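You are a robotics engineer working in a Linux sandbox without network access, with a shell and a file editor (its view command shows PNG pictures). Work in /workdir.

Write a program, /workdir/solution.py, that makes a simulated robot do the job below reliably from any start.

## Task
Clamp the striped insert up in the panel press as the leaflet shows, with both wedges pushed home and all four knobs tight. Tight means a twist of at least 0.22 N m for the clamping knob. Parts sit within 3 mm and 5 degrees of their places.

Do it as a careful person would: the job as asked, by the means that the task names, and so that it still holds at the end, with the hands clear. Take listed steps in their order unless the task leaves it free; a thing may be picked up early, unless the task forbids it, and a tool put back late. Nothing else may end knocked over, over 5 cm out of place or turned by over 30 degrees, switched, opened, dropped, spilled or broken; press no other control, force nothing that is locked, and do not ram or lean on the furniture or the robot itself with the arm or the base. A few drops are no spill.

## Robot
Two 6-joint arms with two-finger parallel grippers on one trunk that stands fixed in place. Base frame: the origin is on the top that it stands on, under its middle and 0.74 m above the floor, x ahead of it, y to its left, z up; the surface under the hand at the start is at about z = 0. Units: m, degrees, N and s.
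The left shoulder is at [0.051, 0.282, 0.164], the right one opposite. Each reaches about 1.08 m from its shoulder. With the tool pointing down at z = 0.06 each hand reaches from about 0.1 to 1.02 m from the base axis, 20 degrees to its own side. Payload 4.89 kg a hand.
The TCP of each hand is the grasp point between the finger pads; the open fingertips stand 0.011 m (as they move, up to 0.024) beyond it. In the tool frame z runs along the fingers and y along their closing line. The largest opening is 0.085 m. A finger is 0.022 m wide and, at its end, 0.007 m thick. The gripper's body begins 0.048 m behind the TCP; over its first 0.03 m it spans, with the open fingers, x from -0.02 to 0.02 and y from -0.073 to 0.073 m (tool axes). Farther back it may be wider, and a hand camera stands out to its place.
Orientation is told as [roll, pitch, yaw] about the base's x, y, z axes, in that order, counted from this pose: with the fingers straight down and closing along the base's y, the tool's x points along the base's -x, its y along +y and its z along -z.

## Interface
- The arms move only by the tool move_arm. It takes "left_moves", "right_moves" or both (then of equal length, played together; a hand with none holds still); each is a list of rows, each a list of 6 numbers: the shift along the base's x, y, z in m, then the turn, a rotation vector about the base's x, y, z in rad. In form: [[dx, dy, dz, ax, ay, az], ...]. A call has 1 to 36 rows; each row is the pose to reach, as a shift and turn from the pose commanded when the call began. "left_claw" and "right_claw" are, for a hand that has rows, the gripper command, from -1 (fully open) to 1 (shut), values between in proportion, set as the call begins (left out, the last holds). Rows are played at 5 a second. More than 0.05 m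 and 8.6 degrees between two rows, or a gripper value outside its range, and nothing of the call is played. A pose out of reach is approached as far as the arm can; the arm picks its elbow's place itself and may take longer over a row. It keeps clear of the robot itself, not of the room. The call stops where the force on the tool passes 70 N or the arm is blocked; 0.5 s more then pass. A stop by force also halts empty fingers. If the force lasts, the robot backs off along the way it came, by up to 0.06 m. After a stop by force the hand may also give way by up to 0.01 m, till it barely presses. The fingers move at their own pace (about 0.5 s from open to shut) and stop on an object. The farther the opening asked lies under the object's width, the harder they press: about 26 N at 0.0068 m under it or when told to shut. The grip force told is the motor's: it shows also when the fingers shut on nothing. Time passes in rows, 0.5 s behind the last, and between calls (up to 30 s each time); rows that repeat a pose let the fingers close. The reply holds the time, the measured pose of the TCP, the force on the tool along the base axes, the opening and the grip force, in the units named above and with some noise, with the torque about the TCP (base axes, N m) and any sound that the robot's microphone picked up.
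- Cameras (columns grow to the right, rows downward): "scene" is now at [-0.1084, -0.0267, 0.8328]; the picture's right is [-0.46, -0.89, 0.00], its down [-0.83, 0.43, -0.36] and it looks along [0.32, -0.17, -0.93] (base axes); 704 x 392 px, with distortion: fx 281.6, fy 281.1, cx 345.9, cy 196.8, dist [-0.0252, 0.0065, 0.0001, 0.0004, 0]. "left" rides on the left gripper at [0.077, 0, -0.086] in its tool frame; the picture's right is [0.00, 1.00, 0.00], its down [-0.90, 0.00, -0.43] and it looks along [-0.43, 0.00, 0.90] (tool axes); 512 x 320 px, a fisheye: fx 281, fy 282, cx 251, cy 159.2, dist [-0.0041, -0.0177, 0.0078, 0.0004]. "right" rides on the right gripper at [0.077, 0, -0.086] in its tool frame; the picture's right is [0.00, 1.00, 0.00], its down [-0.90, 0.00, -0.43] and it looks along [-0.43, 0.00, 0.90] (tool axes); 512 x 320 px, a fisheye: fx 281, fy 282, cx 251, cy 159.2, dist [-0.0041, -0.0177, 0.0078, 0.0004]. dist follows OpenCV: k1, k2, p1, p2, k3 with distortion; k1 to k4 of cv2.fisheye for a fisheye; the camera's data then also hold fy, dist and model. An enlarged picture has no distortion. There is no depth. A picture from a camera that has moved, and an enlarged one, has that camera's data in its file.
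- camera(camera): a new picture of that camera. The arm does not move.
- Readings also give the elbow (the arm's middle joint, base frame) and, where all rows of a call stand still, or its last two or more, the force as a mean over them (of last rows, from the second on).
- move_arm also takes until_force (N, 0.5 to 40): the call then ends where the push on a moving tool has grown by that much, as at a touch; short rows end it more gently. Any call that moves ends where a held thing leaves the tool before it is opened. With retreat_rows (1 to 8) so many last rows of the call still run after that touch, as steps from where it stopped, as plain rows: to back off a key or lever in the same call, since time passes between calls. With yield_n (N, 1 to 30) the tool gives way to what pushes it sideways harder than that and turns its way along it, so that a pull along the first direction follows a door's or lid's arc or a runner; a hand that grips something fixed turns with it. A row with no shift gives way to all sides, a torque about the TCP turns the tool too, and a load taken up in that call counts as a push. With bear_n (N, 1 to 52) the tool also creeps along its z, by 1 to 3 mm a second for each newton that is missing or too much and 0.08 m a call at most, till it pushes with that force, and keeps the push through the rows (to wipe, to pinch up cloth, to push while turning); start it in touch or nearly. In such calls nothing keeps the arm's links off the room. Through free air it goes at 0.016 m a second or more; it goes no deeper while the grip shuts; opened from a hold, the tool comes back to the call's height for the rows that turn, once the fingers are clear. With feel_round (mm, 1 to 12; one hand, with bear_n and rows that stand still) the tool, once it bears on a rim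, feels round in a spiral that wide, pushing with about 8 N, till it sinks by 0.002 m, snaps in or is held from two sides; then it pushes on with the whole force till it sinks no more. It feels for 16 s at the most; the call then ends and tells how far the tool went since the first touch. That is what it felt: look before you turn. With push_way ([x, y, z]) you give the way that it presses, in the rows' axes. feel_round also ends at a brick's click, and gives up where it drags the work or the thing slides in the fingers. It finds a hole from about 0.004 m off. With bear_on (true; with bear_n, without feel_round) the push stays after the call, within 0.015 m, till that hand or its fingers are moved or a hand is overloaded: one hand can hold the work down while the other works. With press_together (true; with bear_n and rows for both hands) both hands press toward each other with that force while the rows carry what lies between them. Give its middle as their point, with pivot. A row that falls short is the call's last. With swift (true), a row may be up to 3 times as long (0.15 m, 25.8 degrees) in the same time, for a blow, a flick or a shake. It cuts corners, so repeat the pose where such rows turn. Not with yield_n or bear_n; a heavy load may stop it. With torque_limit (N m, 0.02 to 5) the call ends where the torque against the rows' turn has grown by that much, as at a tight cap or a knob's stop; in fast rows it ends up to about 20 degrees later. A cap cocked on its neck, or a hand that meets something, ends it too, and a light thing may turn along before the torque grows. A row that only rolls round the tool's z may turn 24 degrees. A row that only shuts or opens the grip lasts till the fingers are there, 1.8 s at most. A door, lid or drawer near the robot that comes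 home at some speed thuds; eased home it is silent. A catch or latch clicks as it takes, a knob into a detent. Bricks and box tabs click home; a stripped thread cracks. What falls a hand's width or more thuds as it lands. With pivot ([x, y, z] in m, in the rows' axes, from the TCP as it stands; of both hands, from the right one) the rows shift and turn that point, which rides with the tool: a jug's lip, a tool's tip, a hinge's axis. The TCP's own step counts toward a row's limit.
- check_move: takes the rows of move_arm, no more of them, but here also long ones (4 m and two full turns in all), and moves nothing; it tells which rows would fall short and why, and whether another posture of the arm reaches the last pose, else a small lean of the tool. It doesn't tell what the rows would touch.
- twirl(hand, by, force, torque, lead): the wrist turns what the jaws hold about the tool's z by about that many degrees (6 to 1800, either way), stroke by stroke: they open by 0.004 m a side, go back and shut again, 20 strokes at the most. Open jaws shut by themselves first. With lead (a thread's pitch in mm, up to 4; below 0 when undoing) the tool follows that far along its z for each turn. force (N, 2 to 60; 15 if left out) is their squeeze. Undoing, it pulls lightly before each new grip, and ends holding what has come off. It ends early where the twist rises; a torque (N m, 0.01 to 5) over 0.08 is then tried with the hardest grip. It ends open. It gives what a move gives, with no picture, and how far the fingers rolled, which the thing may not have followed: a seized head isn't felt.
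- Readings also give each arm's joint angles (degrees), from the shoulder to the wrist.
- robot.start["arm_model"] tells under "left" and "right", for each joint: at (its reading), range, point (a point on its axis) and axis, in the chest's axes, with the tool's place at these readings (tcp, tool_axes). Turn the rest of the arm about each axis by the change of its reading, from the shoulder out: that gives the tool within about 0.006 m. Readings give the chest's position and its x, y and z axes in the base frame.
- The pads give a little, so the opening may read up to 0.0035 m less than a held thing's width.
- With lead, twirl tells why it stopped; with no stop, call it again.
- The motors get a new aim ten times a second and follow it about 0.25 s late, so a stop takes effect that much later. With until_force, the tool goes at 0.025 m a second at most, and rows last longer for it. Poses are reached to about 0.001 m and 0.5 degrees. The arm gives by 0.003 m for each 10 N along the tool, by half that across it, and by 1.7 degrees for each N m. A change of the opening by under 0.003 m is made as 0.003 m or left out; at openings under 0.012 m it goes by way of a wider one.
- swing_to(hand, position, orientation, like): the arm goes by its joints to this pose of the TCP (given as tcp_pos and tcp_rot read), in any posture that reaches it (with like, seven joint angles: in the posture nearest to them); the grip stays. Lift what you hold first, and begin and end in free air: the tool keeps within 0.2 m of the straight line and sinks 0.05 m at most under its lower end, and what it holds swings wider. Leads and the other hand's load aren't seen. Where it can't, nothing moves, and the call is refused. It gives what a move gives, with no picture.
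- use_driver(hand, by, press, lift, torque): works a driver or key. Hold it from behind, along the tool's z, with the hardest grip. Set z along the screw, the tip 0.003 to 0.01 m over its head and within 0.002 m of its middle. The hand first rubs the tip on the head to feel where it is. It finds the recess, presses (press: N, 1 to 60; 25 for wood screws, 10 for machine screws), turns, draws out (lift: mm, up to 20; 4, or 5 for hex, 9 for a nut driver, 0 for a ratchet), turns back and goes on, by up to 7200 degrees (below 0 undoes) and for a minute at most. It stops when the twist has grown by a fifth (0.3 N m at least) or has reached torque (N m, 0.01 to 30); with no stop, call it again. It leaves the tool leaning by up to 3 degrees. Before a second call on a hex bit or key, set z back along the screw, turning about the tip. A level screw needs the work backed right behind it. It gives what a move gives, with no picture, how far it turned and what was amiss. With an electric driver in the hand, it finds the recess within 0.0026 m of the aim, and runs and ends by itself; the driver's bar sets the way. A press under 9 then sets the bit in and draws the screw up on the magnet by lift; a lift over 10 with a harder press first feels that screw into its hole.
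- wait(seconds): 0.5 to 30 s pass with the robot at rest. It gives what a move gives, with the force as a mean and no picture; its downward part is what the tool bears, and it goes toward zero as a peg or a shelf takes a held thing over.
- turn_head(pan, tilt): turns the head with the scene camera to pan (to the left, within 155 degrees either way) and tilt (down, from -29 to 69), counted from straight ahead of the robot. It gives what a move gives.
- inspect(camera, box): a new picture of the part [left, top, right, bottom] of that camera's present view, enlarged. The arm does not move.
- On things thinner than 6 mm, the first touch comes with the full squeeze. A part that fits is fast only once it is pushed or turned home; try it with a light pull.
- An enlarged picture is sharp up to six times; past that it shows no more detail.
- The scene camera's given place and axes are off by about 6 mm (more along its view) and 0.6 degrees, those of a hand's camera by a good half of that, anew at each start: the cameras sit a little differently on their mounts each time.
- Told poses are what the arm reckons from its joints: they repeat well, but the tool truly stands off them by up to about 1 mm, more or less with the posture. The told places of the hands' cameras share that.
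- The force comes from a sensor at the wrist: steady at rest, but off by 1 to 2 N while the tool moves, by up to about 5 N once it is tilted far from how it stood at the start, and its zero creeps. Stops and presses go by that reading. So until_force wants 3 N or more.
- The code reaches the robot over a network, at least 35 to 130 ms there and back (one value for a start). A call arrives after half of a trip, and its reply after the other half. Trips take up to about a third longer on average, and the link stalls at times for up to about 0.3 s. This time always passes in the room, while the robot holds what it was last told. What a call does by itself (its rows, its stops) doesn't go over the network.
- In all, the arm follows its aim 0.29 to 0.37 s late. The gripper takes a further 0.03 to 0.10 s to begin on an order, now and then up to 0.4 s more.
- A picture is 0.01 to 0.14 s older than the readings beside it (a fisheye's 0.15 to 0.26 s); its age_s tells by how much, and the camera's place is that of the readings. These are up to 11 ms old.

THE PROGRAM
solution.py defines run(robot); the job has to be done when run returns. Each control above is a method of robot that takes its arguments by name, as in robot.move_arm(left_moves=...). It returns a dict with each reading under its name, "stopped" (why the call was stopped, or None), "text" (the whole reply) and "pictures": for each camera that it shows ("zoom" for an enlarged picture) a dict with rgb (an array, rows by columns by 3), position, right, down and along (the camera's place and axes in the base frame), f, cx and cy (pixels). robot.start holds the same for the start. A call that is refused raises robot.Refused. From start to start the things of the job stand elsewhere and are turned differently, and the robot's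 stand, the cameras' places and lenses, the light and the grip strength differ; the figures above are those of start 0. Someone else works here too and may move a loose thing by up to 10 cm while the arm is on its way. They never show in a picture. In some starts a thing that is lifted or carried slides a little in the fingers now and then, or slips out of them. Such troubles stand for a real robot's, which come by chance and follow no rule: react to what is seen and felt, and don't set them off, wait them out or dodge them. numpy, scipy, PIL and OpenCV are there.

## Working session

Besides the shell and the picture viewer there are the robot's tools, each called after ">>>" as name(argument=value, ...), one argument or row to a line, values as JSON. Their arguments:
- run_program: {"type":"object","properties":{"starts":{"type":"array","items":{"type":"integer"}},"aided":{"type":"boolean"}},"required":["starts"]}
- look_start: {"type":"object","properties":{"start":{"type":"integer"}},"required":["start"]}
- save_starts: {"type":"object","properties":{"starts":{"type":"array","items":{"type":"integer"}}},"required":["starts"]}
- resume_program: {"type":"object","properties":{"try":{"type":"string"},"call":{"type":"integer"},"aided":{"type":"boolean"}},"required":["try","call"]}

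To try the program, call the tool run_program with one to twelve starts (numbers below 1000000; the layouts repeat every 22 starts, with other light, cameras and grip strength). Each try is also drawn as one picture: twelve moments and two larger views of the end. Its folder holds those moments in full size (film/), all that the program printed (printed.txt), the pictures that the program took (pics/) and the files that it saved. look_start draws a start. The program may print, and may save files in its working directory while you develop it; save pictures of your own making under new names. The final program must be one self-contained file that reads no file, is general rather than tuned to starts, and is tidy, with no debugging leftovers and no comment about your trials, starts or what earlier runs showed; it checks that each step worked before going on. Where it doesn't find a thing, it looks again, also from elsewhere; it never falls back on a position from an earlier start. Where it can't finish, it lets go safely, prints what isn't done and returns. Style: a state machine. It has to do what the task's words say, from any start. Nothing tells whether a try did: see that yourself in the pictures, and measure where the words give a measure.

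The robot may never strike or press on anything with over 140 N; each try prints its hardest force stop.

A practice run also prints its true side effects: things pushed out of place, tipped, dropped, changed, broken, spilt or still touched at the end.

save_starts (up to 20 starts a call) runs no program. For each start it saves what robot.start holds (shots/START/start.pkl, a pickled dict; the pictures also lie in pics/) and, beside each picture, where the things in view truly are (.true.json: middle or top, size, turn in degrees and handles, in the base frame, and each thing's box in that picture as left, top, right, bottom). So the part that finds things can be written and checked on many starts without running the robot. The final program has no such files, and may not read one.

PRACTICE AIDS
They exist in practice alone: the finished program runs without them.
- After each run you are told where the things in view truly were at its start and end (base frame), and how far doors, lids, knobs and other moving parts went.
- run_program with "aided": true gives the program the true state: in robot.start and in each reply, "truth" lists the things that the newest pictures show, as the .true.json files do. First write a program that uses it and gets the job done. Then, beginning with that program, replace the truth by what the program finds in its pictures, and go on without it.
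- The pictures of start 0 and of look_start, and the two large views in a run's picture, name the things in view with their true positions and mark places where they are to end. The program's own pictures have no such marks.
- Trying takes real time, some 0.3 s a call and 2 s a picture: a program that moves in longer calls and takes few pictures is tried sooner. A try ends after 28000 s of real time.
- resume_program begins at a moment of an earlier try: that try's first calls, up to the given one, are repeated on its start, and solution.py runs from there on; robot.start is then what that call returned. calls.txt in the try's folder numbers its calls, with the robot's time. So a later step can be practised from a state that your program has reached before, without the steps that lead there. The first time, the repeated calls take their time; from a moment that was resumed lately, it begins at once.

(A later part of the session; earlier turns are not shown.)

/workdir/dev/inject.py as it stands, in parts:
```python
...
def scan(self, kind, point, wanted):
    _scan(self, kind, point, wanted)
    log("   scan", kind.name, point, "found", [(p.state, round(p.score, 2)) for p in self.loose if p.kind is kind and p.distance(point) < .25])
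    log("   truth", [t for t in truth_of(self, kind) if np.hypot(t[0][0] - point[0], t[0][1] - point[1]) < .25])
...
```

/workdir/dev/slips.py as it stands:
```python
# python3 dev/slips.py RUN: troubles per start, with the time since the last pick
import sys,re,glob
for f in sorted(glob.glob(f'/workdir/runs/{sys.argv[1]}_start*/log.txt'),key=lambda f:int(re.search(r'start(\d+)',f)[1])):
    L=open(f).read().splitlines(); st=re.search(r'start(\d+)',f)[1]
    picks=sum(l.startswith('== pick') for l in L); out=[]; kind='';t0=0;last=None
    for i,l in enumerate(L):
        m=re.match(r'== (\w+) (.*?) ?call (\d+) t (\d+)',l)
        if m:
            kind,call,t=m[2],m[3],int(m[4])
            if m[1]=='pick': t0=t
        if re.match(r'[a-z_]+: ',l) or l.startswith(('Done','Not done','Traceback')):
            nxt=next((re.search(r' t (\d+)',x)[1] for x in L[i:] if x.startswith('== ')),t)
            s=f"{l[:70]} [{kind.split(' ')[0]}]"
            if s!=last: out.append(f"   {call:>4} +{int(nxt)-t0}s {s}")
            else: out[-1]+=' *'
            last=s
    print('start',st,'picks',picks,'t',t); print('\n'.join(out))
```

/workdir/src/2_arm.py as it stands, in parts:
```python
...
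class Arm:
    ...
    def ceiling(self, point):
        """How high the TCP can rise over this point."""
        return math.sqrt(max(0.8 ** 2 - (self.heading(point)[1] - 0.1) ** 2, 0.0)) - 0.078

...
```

>>> run_program(
  starts=[1,2,4,11,13,14,15,16,18,19],
  aided=true,
)

```text
start 1: the program ran to its end; ended at 1952 s after 1020 calls; force stops 0; side effects: none; picture: runs/018_start1/film.png
truly, at the start (base frame, m): maple stave middle [0.168, -0.282, 0.007], turned -95.0 degrees; walnut strip middle [0.221, -0.394, 0.007], turned 88.0 degrees; padauk stave middle [0.318, -0.307, 0.007], turned -93.0 degrees; walnut strip middle [0.363, -0.302, 0.007], turned -90.0 degrees; maple stave middle [0.408, -0.289, 0.007], turned -87.0 degrees; pressure bar middle [0.555, -0.366, 0.006], turned -38.0 degrees; wedge middle [0.462, 0.119, 0.006], turned 106.0 degrees; caul middle [0.258, 0.1, 0.01], turned -90.0 degrees; wedge middle [0.439, -0.012, 0.006], turned 87.0 degrees; caul middle [0.275, 0.15, 0.01], turned -90.0 degrees; thick washer middle [0.225, 0.208, 0.013], turned -84.0 degrees; thick washer middle [0.27, 0.208, 0.013], turned -90.0 degrees; thick washer middle [0.319, 0.209, 0.013], turned -87.0 degrees; thick washer middle [0.38, 0.205, 0.013], turned -94.0 degrees; clamping knob middle [0.415, 0.284, 0.012], turned 151.0 degrees; clamping knob middle [0.106, 0.207, 0.012], turned 50.0 degrees
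truly, at the end (base frame, m): maple stave middle [0.365, -0.07, 0.031], turned 90.0 degrees; walnut strip middle [0.341, -0.07, 0.031], turned 90.0 degrees; padauk stave middle [0.317, -0.07, 0.031], turned -90.0 degrees; walnut strip middle [0.293, -0.07, 0.031], turned -90.0 degrees; maple stave middle [0.269, -0.07, 0.031], turned -90.0 degrees; pressure bar middle [0.242, -0.07, 0.03], turned 90.0 degrees; wedge middle [0.224, -0.004, 0.03], turned 94.0 degrees; caul middle [0.305, -0.011, 0.048], turned -90.0 degrees; wedge middle [0.224, -0.136, 0.03], turned -94.0 degrees; caul middle [0.303, -0.13, 0.048], turned 90.0 degrees; thick washer middle [0.2, -0.011, 0.06], turned -82.0 degrees; thick washer middle [0.407, -0.01, 0.06], turned -89.0 degrees; thick washer middle [0.408, -0.131, 0.06], turned -126.0 degrees; thick washer middle [0.509, 0.182, 0.011], turned -121.0 degrees; clamping knob middle [0.415, 0.284, 0.012], turned 151.0 degrees; clamping knob middle [0.106, 0.207, 0.012], turned 50.0 degrees
carry: injected slip
carry: injected slip
carry: injected slip
seat: the caul doesn't show in the hand as it should
carry: injected slip
carry: injected slip
carry: injected slip
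pick: the fingers didn't shut on the washer
approach: the washer isn't where it was seen
approach: no hand can get at a washer
approach: no hand can get at a washer
approach: the washer isn't where it was seen
search: no washer is in sight
search: no washer is in sight
Not done: not in place: 1 x washer, 4 x knob; knobs not tight: 4

start 2: the program ran to its end; ended at 2711 s after 1426 calls; force stops 0; side effects: none; picture: runs/018_start2/film.png
truly, at the start (base frame, m): maple stave middle [0.205, -0.328, 0.007], turned -86.0 degrees; walnut strip middle [0.255, -0.352, 0.007], turned -90.0 degrees; padauk stave middle [0.303, -0.344, 0.007], turned -93.0 degrees; walnut strip middle [0.371, -0.38, 0.007], turned -83.0 degrees; maple stave middle [0.426, -0.356, 0.007], turned 92.0 degrees; pressure bar middle [0.474, -0.352, 0.006], turned -90.0 degrees; wedge middle [0.22, 0.211, 0.006], turned 22.0 degrees; caul middle [0.362, 0.013, 0.01], turned -88.0 degrees; wedge middle [0.56, 0.21, 0.006], turned -76.0 degrees; caul middle [0.325, 0.108, 0.01], turned -90.0 degrees; thick washer middle [0.21, 0.158, 0.013], turned -90.0 degrees; thick washer middle [0.282, 0.156, 0.013], turned -93.0 degrees; thick washer middle [0.33, 0.158, 0.013], turned -90.0 degrees; thick washer middle [0.401, 0.157, 0.013], turned -87.0 degrees; clamping knob middle [0.161, 0.312, 0.012], turned 116.0 degrees; clamping knob middle [0.351, 0.212, 0.012], turned 96.0 degrees
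truly, at the end (base frame, m): maple stave middle [0.269, -0.12, 0.031], turned -90.0 degrees; walnut strip middle [0.293, -0.119, 0.031], turned -90.0 degrees; padauk stave middle [0.317, -0.119, 0.031], turned -90.0 degrees; walnut strip middle [0.341, -0.12, 0.031], turned -90.0 degrees; maple stave middle [0.365, -0.12, 0.031], turned 90.0 degrees; pressure bar middle [0.242, -0.12, 0.03], turned -90.0 degrees; wedge middle [0.224, -0.054, 0.03], turned 94.0 degrees; caul middle [0.304, -0.181, 0.048], turned -90.0 degrees; wedge middle [0.225, -0.186, 0.03], turned -94.0 degrees; caul middle [0.305, -0.06, 0.048], turned -90.0 degrees; thick washer middle [0.2, -0.06, 0.06], turned -95.0 degrees; thick washer middle [0.408, -0.18, 0.06], turned -101.0 degrees; thick washer middle [0.408, -0.06, 0.06], turned -85.0 degrees; clamping knob middle [0.2, -0.06, 0.074], turned 149.0 degrees; clamping knob middle [0.2, -0.18, 0.074], turned 156.0 degrees; clamping knob middle [0.105, 0.125, 0.012], turned 25.0 degrees
carry: injected slip
carry: injected slip
carry: injected slip
carry: injected slip
draw_clear: the wedge can't be drawn clear
draw_clear: the wedge can't be drawn clear
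carry: injected slip
carry: injected slip
carry: injected slip
carry: injected slip
carry: injected slip
carry: injected slip
approach: the knob isn't where it was seen
search: no knob is in sight
approach: the knob isn't where it was seen
approach: no hand can get at a knob
approach: no hand can get at a knob
search: no knob is in sight
Not done: not in place: 1 x knob; knobs not tight: 4

start 4: the program ran to its end; ended at 776 s after 385 calls; force stops 0; side effects: none; picture: runs/018_start4/film.png
truly, at the start (base frame, m): maple stave middle [0.042, -0.202, 0.007], turned -56.0 degrees; walnut strip middle [0.142, -0.298, 0.007], turned -93.0 degrees; padauk stave middle [0.197, -0.298, 0.007], turned -92.0 degrees; walnut strip middle [0.281, -0.303, 0.007], turned -103.0 degrees; maple stave middle [0.428, -0.393, 0.007], turned 37.0 degrees; pressure bar middle [0.359, -0.127, 0.006], turned -89.0 degrees; wedge middle [0.243, 0.253, 0.006], turned -179.0 degrees; caul middle [0.182, 0.09, 0.01], turned -89.0 degrees; wedge middle [0.458, 0.252, 0.006], turned 126.0 degrees; caul middle [0.184, 0.152, 0.01], turned -98.0 degrees; thick washer middle [0.11, 0.208, 0.013], turned -90.0 degrees; thick washer middle [0.17, 0.208, 0.013], turned -90.0 degrees; thick washer middle [0.235, 0.207, 0.013], turned -91.0 degrees; thick washer middle [0.29, 0.208, 0.013], turned -90.0 degrees; clamping knob middle [0.376, 0.283, 0.012], turned 12.0 degrees; clamping knob middle [0.214, 0.395, 0.012], turned 30.0 degrees
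truly, at the end (base frame, m): maple stave middle [0.042, -0.202, 0.007], turned -56.0 degrees; walnut strip middle [0.375, 0.17, 0.007], turned 0.0 degrees; padauk stave middle [0.197, -0.298, 0.007], turned -92.0 degrees; walnut strip middle [0.178, -0.076, 0.031], turned -65.0 degrees; maple stave middle [0.265, -0.07, 0.031], turned 90.0 degrees; pressure bar middle [0.359, -0.127, 0.006], turned -89.0 degrees; wedge middle [0.243, 0.253, 0.006], turned -179.0 degrees; caul middle [0.182, 0.09, 0.01], turned -89.0 degrees; wedge middle [0.458, 0.252, 0.006], turned 126.0 degrees; caul middle [0.184, 0.152, 0.01], turned -98.0 degrees; thick washer middle [0.11, 0.208, 0.013], turned -90.0 degrees; thick washer middle [0.17, 0.208, 0.013], turned -90.0 degrees; thick washer middle [0.235, 0.207, 0.013], turned -91.0 degrees; thick washer middle [0.29, 0.208, 0.013], turned -90.0 degrees; clamping knob middle [0.376, 0.283, 0.012], turned 12.0 degrees; clamping knob middle [0.214, 0.395, 0.012], turned 30.0 degrees
carry: injected slip
seat: the walnut strip has tipped in the fingers
seat: the walnut strip doesn't go down
seat: the walnut strip doesn't go down
seat: the walnut strip doesn't go down
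seat: the walnut strip doesn't go down
seat: the walnut strip doesn't go down
seat: the walnut strip doesn't go down
seat: the walnut strip doesn't go down
seat: the walnut strip doesn't go down
Not done: not in place: 1 x maple stave, 1 x padauk stave, 2 x walnut strip, 1 x pressure bar, 2 x caul, 2 x wedge, 4 x washer, 4 x knob; knobs not tight: 4

start 11: the program ran to its end; ended at 785 s after 460 calls; force stops 0; side effects: none; picture: runs/018_start11/film.png
truly, at the start (base frame, m): maple stave middle [0.175, -0.324, 0.007], turned -85.0 degrees; walnut strip middle [0.243, -0.386, 0.007], turned -87.0 degrees; padauk stave middle [0.296, -0.409, 0.007], turned -87.0 degrees; walnut strip middle [0.345, -0.448, 0.007], turned -85.0 degrees; maple stave middle [0.404, -0.417, 0.007], turned 88.0 degrees; pressure bar middle [0.541, -0.438, 0.006], turned 13.0 degrees; wedge middle [0.486, 0.132, 0.006], turned 33.0 degrees; caul middle [0.207, 0.023, 0.01], turned -81.0 degrees; wedge middle [0.449, 0.279, 0.006], turned 62.0 degrees; caul middle [0.271, 0.099, 0.01], turned -93.0 degrees; thick washer middle [0.215, 0.156, 0.013], turned -84.0 degrees; thick washer middle [0.265, 0.16, 0.013], turned -92.0 degrees; thick washer middle [0.33, 0.158, 0.013], turned -90.0 degrees; thick washer middle [0.39, 0.158, 0.013], turned -90.0 degrees; clamping knob middle [0.208, 0.313, 0.012], turned 111.0 degrees; clamping knob middle [0.111, 0.166, 0.012], turned 148.0 degrees
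truly, at the end (base frame, m): maple stave middle [0.269, -0.12, 0.031], turned -90.0 degrees; walnut strip middle [0.293, -0.119, 0.031], turned -90.0 degrees; padauk stave middle [0.317, -0.12, 0.031], turned -90.0 degrees; walnut strip middle [0.341, -0.12, 0.031], turned -90.0 degrees; maple stave middle [0.365, -0.119, 0.031], turned 90.0 degrees; pressure bar middle [0.233, -0.12, 0.03], turned 90.0 degrees; wedge middle [0.486, 0.132, 0.006], turned 33.0 degrees; caul middle [0.207, 0.023, 0.01], turned -81.0 degrees; wedge middle [0.449, 0.279, 0.006], turned 62.0 degrees; caul middle [0.271, 0.099, 0.01], turned -93.0 degrees; thick washer middle [0.215, 0.156, 0.013], turned -84.0 degrees; thick washer middle [0.265, 0.16, 0.013], turned -92.0 degrees; thick washer middle [0.33, 0.158, 0.013], turned -90.0 degrees; thick washer middle [0.39, 0.158, 0.013], turned -90.0 degrees; clamping knob middle [0.208, 0.313, 0.012], turned 111.0 degrees; clamping knob middle [0.111, 0.166, 0.012], turned 148.0 degrees
carry: injected slip
carry: injected slip
carry: injected slip
carry: injected slip
carry: injected slip
approach: no hand can get at a pressure bar
approach: no hand can get at a pressure bar
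approach: no hand can get at a pressure bar
approach: no hand can get at a pressure bar
approach: no hand can get at a pressure bar
approach: no hand can get at a pressure bar
approach: no hand can get at a pressure bar
approach: no hand can get at a pressure bar
approach: no hand can get at a pressure bar
Not done: not in place: 1 x pressure bar, 2 x caul, 2 x wedge, 4 x washer, 4 x knob; knobs not tight: 4

start 13: the program ran to its end; ended at 2387 s after 1339 calls; force stops 2, the hardest at 315 N; side effects: none; picture: runs/018_start13/film.png
truly, at the start (base frame, m): maple stave middle [0.201, -0.389, 0.007], turned -87.0 degrees; walnut strip middle [0.133, -0.258, 0.007], turned 105.0 degrees; padauk stave middle [0.285, -0.383, 0.007], turned -102.0 degrees; walnut strip middle [0.348, -0.344, 0.007], turned -88.0 degrees; maple stave middle [0.415, -0.407, 0.007], turned -92.0 degrees; pressure bar middle [0.525, -0.447, 0.006], turned 85.0 degrees; wedge middle [0.503, 0.281, 0.006], turned -143.0 degrees; caul middle [0.322, 0.041, 0.01], turned -98.0 degrees; wedge middle [0.362, 0.248, 0.006], turned 94.0 degrees; caul middle [0.31, 0.102, 0.01], turned -91.0 degrees; thick washer middle [0.219, 0.157, 0.013], turned -94.0 degrees; thick washer middle [0.27, 0.158, 0.013], turned -90.0 degrees; thick washer middle [0.32, 0.161, 0.013], turned -90.0 degrees; thick washer middle [0.39, 0.158, 0.013], turned -90.0 degrees; clamping knob middle [0.114, 0.024, 0.012], turned -36.0 degrees; clamping knob middle [0.392, 0.351, 0.012], turned -40.0 degrees
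truly, at the end (base frame, m): maple stave middle [0.269, -0.12, 0.031], turned -90.0 degrees; walnut strip middle [0.293, -0.12, 0.031], turned 90.0 degrees; padauk stave middle [0.317, -0.12, 0.031], turned -90.0 degrees; walnut strip middle [0.341, -0.12, 0.031], turned -90.0 degrees; maple stave middle [0.365, -0.12, 0.031], turned -90.0 degrees; pressure bar middle [0.242, -0.12, 0.03], turned 90.0 degrees; wedge middle [0.224, -0.186, 0.03], turned -94.0 degrees; caul middle [0.303, -0.18, 0.048], turned 90.0 degrees; wedge middle [0.224, -0.053, 0.03], turned 94.0 degrees; caul middle [0.304, -0.06, 0.048], turned -90.0 degrees; thick washer middle [0.2, -0.18, 0.06], turned -93.0 degrees; thick washer middle [0.408, -0.059, 0.06], turned -91.0 degrees; thick washer middle [0.2, -0.06, 0.06], turned -15.0 degrees; thick washer middle [0.408, -0.18, 0.06], turned -103.0 degrees; clamping knob middle [0.2, -0.06, 0.074], turned 148.0 degrees; clamping knob middle [0.38, -0.151, 0.055], turned -130.0 degrees
carry: injected slip
carry: the arm was stopped on its way: stopped in row 13 (right hand): the held thing left the tool; the commanded pose is now the measured one
approach: the wedge isn't where it was seen
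carry: injected slip
carry: injected slip
carry: injected slip
carry: injected slip
approach: the washer isn't where it was seen
pick: the fingers didn't shut on the washer
pick: the fingers didn't shut on the washer
pick: the fingers didn't shut on the washer
pick: the fingers didn't shut on the washer
carry: injected slip
carry: injected slip
search: no knob is in sight
search: no knob is in sight
search: no knob is in sight
Not done: not in place: 2 x knob; knobs not tight: 4

start 14: the program ran to its end; ended at 1488 s after 777 calls; force stops 0; side effects: none; picture: runs/018_start14/film.png
truly, at the start (base frame, m): maple stave middle [0.107, -0.224, 0.007], turned -28.0 degrees; walnut strip middle [0.25, -0.332, 0.007], turned -83.0 degrees; padauk stave middle [0.312, -0.275, 0.007], turned -88.0 degrees; walnut strip middle [0.362, -0.302, 0.007], turned -85.0 degrees; maple stave middle [0.419, -0.292, 0.007], turned -83.0 degrees; pressure bar middle [0.474, -0.302, 0.006], turned -90.0 degrees; wedge middle [0.467, 0.262, 0.006], turned -119.0 degrees; caul middle [0.301, 0.078, 0.01], turned -93.0 degrees; wedge middle [0.281, 0.386, 0.006], turned -159.0 degrees; caul middle [0.281, 0.161, 0.01], turned -92.0 degrees; thick washer middle [0.21, 0.208, 0.013], turned -90.0 degrees; thick washer middle [0.27, 0.208, 0.013], turned -90.0 degrees; thick washer middle [0.33, 0.208, 0.013], turned -90.0 degrees; thick washer middle [0.401, 0.211, 0.013], turned -92.0 degrees; clamping knob middle [0.12, -0.04, 0.012], turned 165.0 degrees; clamping knob middle [0.457, 0.174, 0.012], turned 82.0 degrees
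truly, at the end (base frame, m): maple stave middle [0.269, -0.069, 0.031], turned -90.0 degrees; walnut strip middle [0.293, -0.07, 0.031], turned -90.0 degrees; padauk stave middle [0.317, -0.07, 0.031], turned -90.0 degrees; walnut strip middle [0.341, -0.069, 0.031], turned -90.0 degrees; maple stave middle [0.365, -0.069, 0.031], turned -90.0 degrees; pressure bar middle [0.242, -0.07, 0.03], turned -90.0 degrees; wedge middle [0.225, -0.136, 0.03], turned -94.0 degrees; caul middle [0.304, -0.13, 0.048], turned 90.0 degrees; wedge middle [0.224, -0.002, 0.03], turned 94.0 degrees; caul middle [0.304, -0.01, 0.048], turned -90.0 degrees; thick washer middle [0.2, -0.009, 0.059], turned -89.0 degrees; thick washer middle [0.408, -0.01, 0.059], turned -78.0 degrees; thick washer middle [0.408, -0.129, 0.059], turned -92.0 degrees; clamping knob middle [0.2, -0.13, 0.073], turned -173.0 degrees; clamping knob middle [0.408, -0.01, 0.073], turned 33.0 degrees; clamping knob middle [0.2, -0.01, 0.073], turned -73.0 degrees
carry: injected slip
pick: the hand was stopped: stopped in row 4 (right hand): the held thing left the tool; the commanded pose is now the measured one
carry: injected slip
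carry: injected slip
carry: injected slip
carry: injected slip
Done: the insert is clamped up in the press.

start 15: the program ran to its end; ended at 2119 s after 1148 calls; force stops 1, the hardest at 70 N; side effects: none; picture: runs/018_start15/film.png
truly, at the start (base frame, m): maple stave middle [0.122, -0.227, 0.007], turned -31.0 degrees; walnut strip middle [0.238, -0.398, 0.007], turned -100.0 degrees; padauk stave middle [0.31, -0.344, 0.007], turned -94.0 degrees; walnut strip middle [0.372, -0.343, 0.007], turned -83.0 degrees; maple stave middle [0.426, -0.32, 0.007], turned -91.0 degrees; pressure bar middle [0.474, -0.352, 0.006], turned -90.0 degrees; wedge middle [0.57, 0.221, 0.006], turned -103.0 degrees; caul middle [0.283, 0.028, 0.01], turned 94.0 degrees; wedge middle [0.465, 0.223, 0.006], turned -121.0 degrees; caul middle [0.317, 0.093, 0.01], turned -87.0 degrees; thick washer middle [0.204, 0.157, 0.013], turned -82.0 degrees; thick washer middle [0.281, 0.157, 0.013], turned -93.0 degrees; thick washer middle [0.328, 0.146, 0.008], turned -90.0 degrees; thick washer middle [0.39, 0.158, 0.013], turned -90.0 degrees; clamping knob middle [0.213, 0.24, 0.012], turned 26.0 degrees; clamping knob middle [0.327, 0.213, 0.012], turned -158.0 degrees
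truly, at the end (base frame, m): maple stave middle [0.365, -0.12, 0.031], turned -90.0 degrees; walnut strip middle [0.293, -0.12, 0.031], turned -90.0 degrees; padauk stave middle [0.317, -0.12, 0.031], turned -90.0 degrees; walnut strip middle [0.341, -0.119, 0.031], turned -90.0 degrees; maple stave middle [0.269, -0.12, 0.031], turned -90.0 degrees; pressure bar middle [0.242, -0.119, 0.03], turned -90.0 degrees; wedge middle [0.224, -0.186, 0.03], turned -94.0 degrees; caul middle [0.304, -0.18, 0.048], turned 90.0 degrees; wedge middle [0.225, -0.054, 0.03], turned 94.0 degrees; caul middle [0.304, -0.061, 0.048], turned -90.0 degrees; thick washer middle [0.2, -0.18, 0.06], turned 12.0 degrees; thick washer middle [0.408, -0.06, 0.06], turned -95.0 degrees; thick washer middle [0.407, -0.18, 0.06], turned 2.0 degrees; thick washer middle [0.2, -0.06, 0.06], turned -92.0 degrees; clamping knob middle [0.256, -0.526, 0.014], turned -91.0 degrees; clamping knob middle [0.2, -0.06, 0.074], turned 42.0 degrees
carry: injected slip
carry: injected slip
carry: injected slip
carry: injected slip
carry: injected slip
carry: injected slip
approach: the washer isn't where it was seen
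carry: injected slip
carry: injected slip
approach: no hand can get at a knob
search: no knob is in sight
search: no knob is in sight
Not done: not in place: 1 x knob; knobs not tight: 4

start 16: the program ran to its end; ended at 501 s after 449 calls; force stops 0; side effects: none; picture: runs/018_start16/film.png
truly, at the start (base frame, m): maple stave middle [0.128, -0.279, 0.007], turned 97.0 degrees; walnut strip middle [0.202, -0.276, 0.007], turned -86.0 degrees; padauk stave middle [0.254, -0.352, 0.007], turned -94.0 degrees; walnut strip middle [0.313, -0.302, 0.007], turned -90.0 degrees; maple stave middle [0.361, -0.274, 0.007], turned -92.0 degrees; pressure bar middle [0.407, -0.335, 0.006], turned -90.0 degrees; wedge middle [0.26, 0.142, 0.006], turned 140.0 degrees; caul middle [0.259, 0.08, 0.01], turned -91.0 degrees; wedge middle [0.148, 0.289, 0.006], turned -130.0 degrees; caul middle [0.038, 0.179, 0.01], turned 15.0 degrees; thick washer middle [0.166, 0.206, 0.013], turned -87.0 degrees; thick washer middle [0.22, 0.208, 0.013], turned -90.0 degrees; thick washer middle [0.279, 0.205, 0.013], turned -89.0 degrees; thick washer middle [0.35, 0.206, 0.013], turned -93.0 degrees; clamping knob middle [0.306, 0.355, 0.012], turned 61.0 degrees; clamping knob middle [0.345, 0.283, 0.012], turned -28.0 degrees
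truly, at the end (base frame, m): maple stave middle [0.202, -0.07, 0.031], turned 90.0 degrees; walnut strip middle [0.243, -0.07, 0.031], turned -90.0 degrees; padauk stave middle [0.267, -0.071, 0.031], turned -90.0 degrees; walnut strip middle [0.291, -0.071, 0.031], turned -90.0 degrees; maple stave middle [0.315, -0.069, 0.031], turned -90.0 degrees; pressure bar middle [0.407, -0.335, 0.006], turned -90.0 degrees; wedge middle [0.26, 0.142, 0.006], turned 140.0 degrees; caul middle [0.259, 0.08, 0.01], turned -91.0 degrees; wedge middle [0.148, 0.289, 0.006], turned -130.0 degrees; caul middle [0.038, 0.179, 0.01], turned 15.0 degrees; thick washer middle [0.166, 0.206, 0.013], turned -87.0 degrees; thick washer middle [0.22, 0.208, 0.013], turned -90.0 degrees; thick washer middle [0.279, 0.205, 0.013], turned -89.0 degrees; thick washer middle [0.35, 0.206, 0.013], turned -93.0 degrees; clamping knob middle [0.306, 0.355, 0.012], turned 61.0 degrees; clamping knob middle [0.345, 0.283, 0.012], turned -28.0 degrees
carry: injected slip
seat: the maple stave doesn't show in the hand as it should
put_aside: there is no room to set the maple stave down
put_aside: there is no room to set the maple stave down
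put_aside: there is no room to set the maple stave down
put_aside: there is no room to set the maple stave down
put_aside: there is no room to set the maple stave down
put_aside: there is no room to set the maple stave down
put_aside: there is no room to set the maple stave down
put_aside: there is no room to set the maple stave down
put_aside: there is no room to set the maple stave down
put_aside: there is no room to set the maple stave down
put_aside: there is no room to set the maple stave down
Not done: not in place: 1 x maple stave, 1 x pressure bar, 2 x caul, 2 x wedge, 4 x washer, 4 x knob; knobs not tight: 4

start 18: the program ran to its end; ended at 1991 s after 1083 calls; force stops 0; side effects: none; picture: runs/018_start18/film.png
truly, at the start (base frame, m): maple stave middle [0.141, -0.211, 0.007], turned 110.0 degrees; walnut strip middle [0.266, -0.401, 0.007], turned 90.0 degrees; padauk stave middle [0.309, -0.352, 0.007], turned -90.0 degrees; walnut strip middle [0.354, -0.341, 0.007], turned -90.0 degrees; maple stave middle [0.417, -0.352, 0.007], turned -90.0 degrees; pressure bar middle [0.521, -0.449, 0.006], turned -130.0 degrees; wedge middle [0.367, 0.219, 0.006], turned -150.0 degrees; caul middle [0.269, 0.016, 0.01], turned -90.0 degrees; wedge middle [0.233, 0.338, 0.006], turned 78.0 degrees; caul middle [0.27, 0.089, 0.01], turned 89.0 degrees; thick washer middle [0.199, 0.158, 0.013], turned -95.0 degrees; thick washer middle [0.265, 0.157, 0.013], turned -95.0 degrees; thick washer middle [0.341, 0.159, 0.013], turned -86.0 degrees; thick washer middle [0.395, 0.158, 0.013], turned -85.0 degrees; clamping knob middle [0.109, 0.186, 0.012], turned -88.0 degrees; clamping knob middle [0.071, 0.083, 0.012], turned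 142.0 degrees
truly, at the end (base frame, m): maple stave middle [0.269, -0.12, 0.031], turned -90.0 degrees; walnut strip middle [0.293, -0.119, 0.031], turned 90.0 degrees; padauk stave middle [0.317, -0.12, 0.031], turned -90.0 degrees; walnut strip middle [0.341, -0.119, 0.031], turned -90.0 degrees; maple stave middle [0.365, -0.119, 0.031], turned -90.0 degrees; pressure bar middle [0.242, -0.12, 0.03], turned -90.0 degrees; wedge middle [0.225, -0.054, 0.03], turned 94.0 degrees; caul middle [0.27, 0.033, 0.012], turned -93.0 degrees; wedge middle [0.225, -0.186, 0.03], turned -94.0 degrees; caul middle [0.305, -0.06, 0.048], turned 90.0 degrees; thick washer middle [0.199, 0.158, 0.013], turned -95.0 degrees; thick washer middle [0.265, 0.157, 0.013], turned -95.0 degrees; thick washer middle [0.341, 0.159, 0.013], turned -86.0 degrees; thick washer middle [0.395, 0.158, 0.013], turned -85.0 degrees; clamping knob middle [0.109, 0.186, 0.012], turned -88.0 degrees; clamping knob middle [0.071, 0.083, 0.012], turned 142.0 degrees
approach: the padauk stave isn't where it was seen
carry: injected slip
seat: the padauk stave doesn't go down
carry: injected slip
carry: injected slip
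carry: injected slip
approach: the wedge isn't where it was seen
approach: the wedge isn't where it was seen
approach: the wedge isn't where it was seen
approach: the wedge isn't where it was seen
approach: the wedge isn't where it was seen
approach: the wedge isn't where it was seen
approach: the wedge isn't where it was seen
approach: the wedge isn't where it was seen
approach: the wedge isn't where it was seen
carry: the arm was stopped on its way: stopped in row 6 (right hand): the held thing left the tool; the commanded pose is now the measured one
carry: injected slip
carry: injected slip
approach: the caul isn't where it was seen
approach: the caul isn't where it was seen
approach: no hand can get at a caul
approach: the caul isn't where it was seen
approach: the caul isn't where it was seen
approach: the caul isn't where it was seen
approach: the caul isn't where it was seen
approach: the caul isn't where it was seen
approach: the caul isn't where it was seen
Not done: not in place: 1 x caul, 4 x washer, 4 x knob; knobs not tight: 4

start 19: the program ran to its end; ended at 1138 s after 564 calls; force stops 0; side effects: none; picture: runs/018_start19/film.png
truly, at the start (base frame, m): maple stave middle [0.059, -0.273, 0.007], turned -139.0 degrees; walnut strip middle [0.223, -0.392, 0.007], turned -77.0 degrees; padauk stave middle [0.31, -0.337, 0.007], turned -94.0 degrees; walnut strip middle [0.357, -0.333, 0.007], turned -89.0 degrees; maple stave middle [0.409, -0.386, 0.007], turned -93.0 degrees; pressure bar middle [0.542, -0.429, 0.006], turned 34.0 degrees; wedge middle [0.08, 0.059, 0.006], turned -83.0 degrees; caul middle [0.255, 0.014, 0.01], turned -89.0 degrees; wedge middle [0.469, 0.221, 0.006], turned -147.0 degrees;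 caul middle [0.306, 0.069, 0.01], turned -95.0 degrees; thick washer middle [0.21, 0.158, 0.013], turned -90.0 degrees; thick washer middle [0.27, 0.158, 0.013], turned -90.0 degrees; thick washer middle [0.33, 0.158, 0.013], turned -90.0 degrees; thick washer middle [0.375, 0.161, 0.013], turned -89.0 degrees; clamping knob middle [0.136, 0.276, 0.012], turned 175.0 degrees; clamping knob middle [0.569, 0.257, 0.012], turned 45.0 degrees
truly, at the end (base frame, m): maple stave middle [0.269, -0.12, 0.031], turned -90.0 degrees; walnut strip middle [0.293, -0.119, 0.031], turned -90.0 degrees; padauk stave middle [0.317, -0.119, 0.031], turned -90.0 degrees; walnut strip middle [0.341, -0.12, 0.031], turned -90.0 degrees; maple stave middle [0.365, -0.119, 0.031], turned -90.0 degrees; pressure bar middle [0.242, -0.12, 0.03], turned 90.0 degrees; wedge middle [0.24, -0.248, 0.024], turned -70.0 degrees; caul middle [0.255, 0.014, 0.01], turned -89.0 degrees; wedge middle [0.225, -0.054, 0.03], turned 94.0 degrees; caul middle [0.306, 0.069, 0.01], turned -95.0 degrees; thick washer middle [0.21, 0.158, 0.013], turned -90.0 degrees; thick washer middle [0.27, 0.158, 0.013], turned -90.0 degrees; thick washer middle [0.33, 0.158, 0.013], turned -90.0 degrees; thick washer middle [0.375, 0.161, 0.013], turned -89.0 degrees; clamping knob middle [0.136, 0.276, 0.012], turned 175.0 degrees; clamping knob middle [0.569, 0.257, 0.012], turned 45.0 degrees
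approach: no hand can get at a walnut strip
seat: the maple stave doesn't show in the hand as it should
carry: injected slip
pick: the hand was stopped: stopped in row 4 (left hand): the held thing left the tool; the commanded pose is now the measured one
carry: injected slip
approach: the wedge isn't where it was seen
approach: no hand can get at a wedge
approach: the wedge isn't where it was seen
approach: no hand can get at a wedge
approach: no hand can get at a wedge
approach: no hand can get at a wedge
approach: no hand can get at a wedge
pick: the fingers didn't shut on the wedge
Not done: not in place: 2 x caul, 1 x wedge, 4 x washer, 4 x knob; knobs not tight: 4
```

```bash
cd /workdir
for s in 13 15; do grep -n "70 N\|passed\|force on the tool pass\|blocked" runs/018_start$s/log.txt | cut -c1-330; grep -i "force" runs/018_start$s/printed.txt | head; done; python3 dev/slips.py 018 | sed -n '/start 13/,/start 14/p'
```

```text
463:   # 278 r 7 [  0.2331  -0.1085   0.0508 -89.9703]  {'until_force': 6.0} err [ 0.6 -0.6  5.5] [0.0, 0.0] F [0.2 0.4 0.9] w 0.02 stopped in row 7 (right hand): the force on the tool passed its limit at 70 N (the readings are from after the stop); the commanded pose is now the me
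1205:   # 594 l 1 [0.3212 0.2403 0.0239 0.    ] 0.0  err [ 0.7 -0.7  2.6] [0.1, 0.2] F [0.8 0.  2.1] w 0.0 stopped in row 1 (left hand): the force on the tool passed its limit at 315 N (the readings are from after the stop); the commanded pose is now the me
409:   # 240 r 7 [  0.2327  -0.109    0.0519 -90.0991]  {'until_force': 6.0} err [0.6 0.2 4.3] [0.2, 0.0] F [ 0.  -0.2 -0.2] w 0.0201 stopped in row 7 (right hand): the force on the tool passed its limit at 70 N (the readings are from after the stop); the commanded pose is now the me
start 13 picks 32 t 2387
     83 +13s carry: injected slip [walnut]
    297 +8s carry: the arm was stopped on its way: stopped in row 13 (right hand): [wedge]
    310 +31s approach: the wedge isn't where it was seen [wedge]
    376 +21s carry: injected slip [wedge]
    440 +10s carry: injected slip [caul]
    502 +11s carry: injected slip [washer] *
    560 +31s approach: the washer isn't where it was seen [washer]
    592 +3s pick: the fingers didn't shut on the washer [washer] * * *
    726 +19s carry: injected slip [knob] *
    852 +333s search: no knob is in sight [knob] * *
   1339 +1005s Not done: not in place: 2 x knob; knobs not tight: 4 [knob]
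start 14 picks 24 t 1488
```

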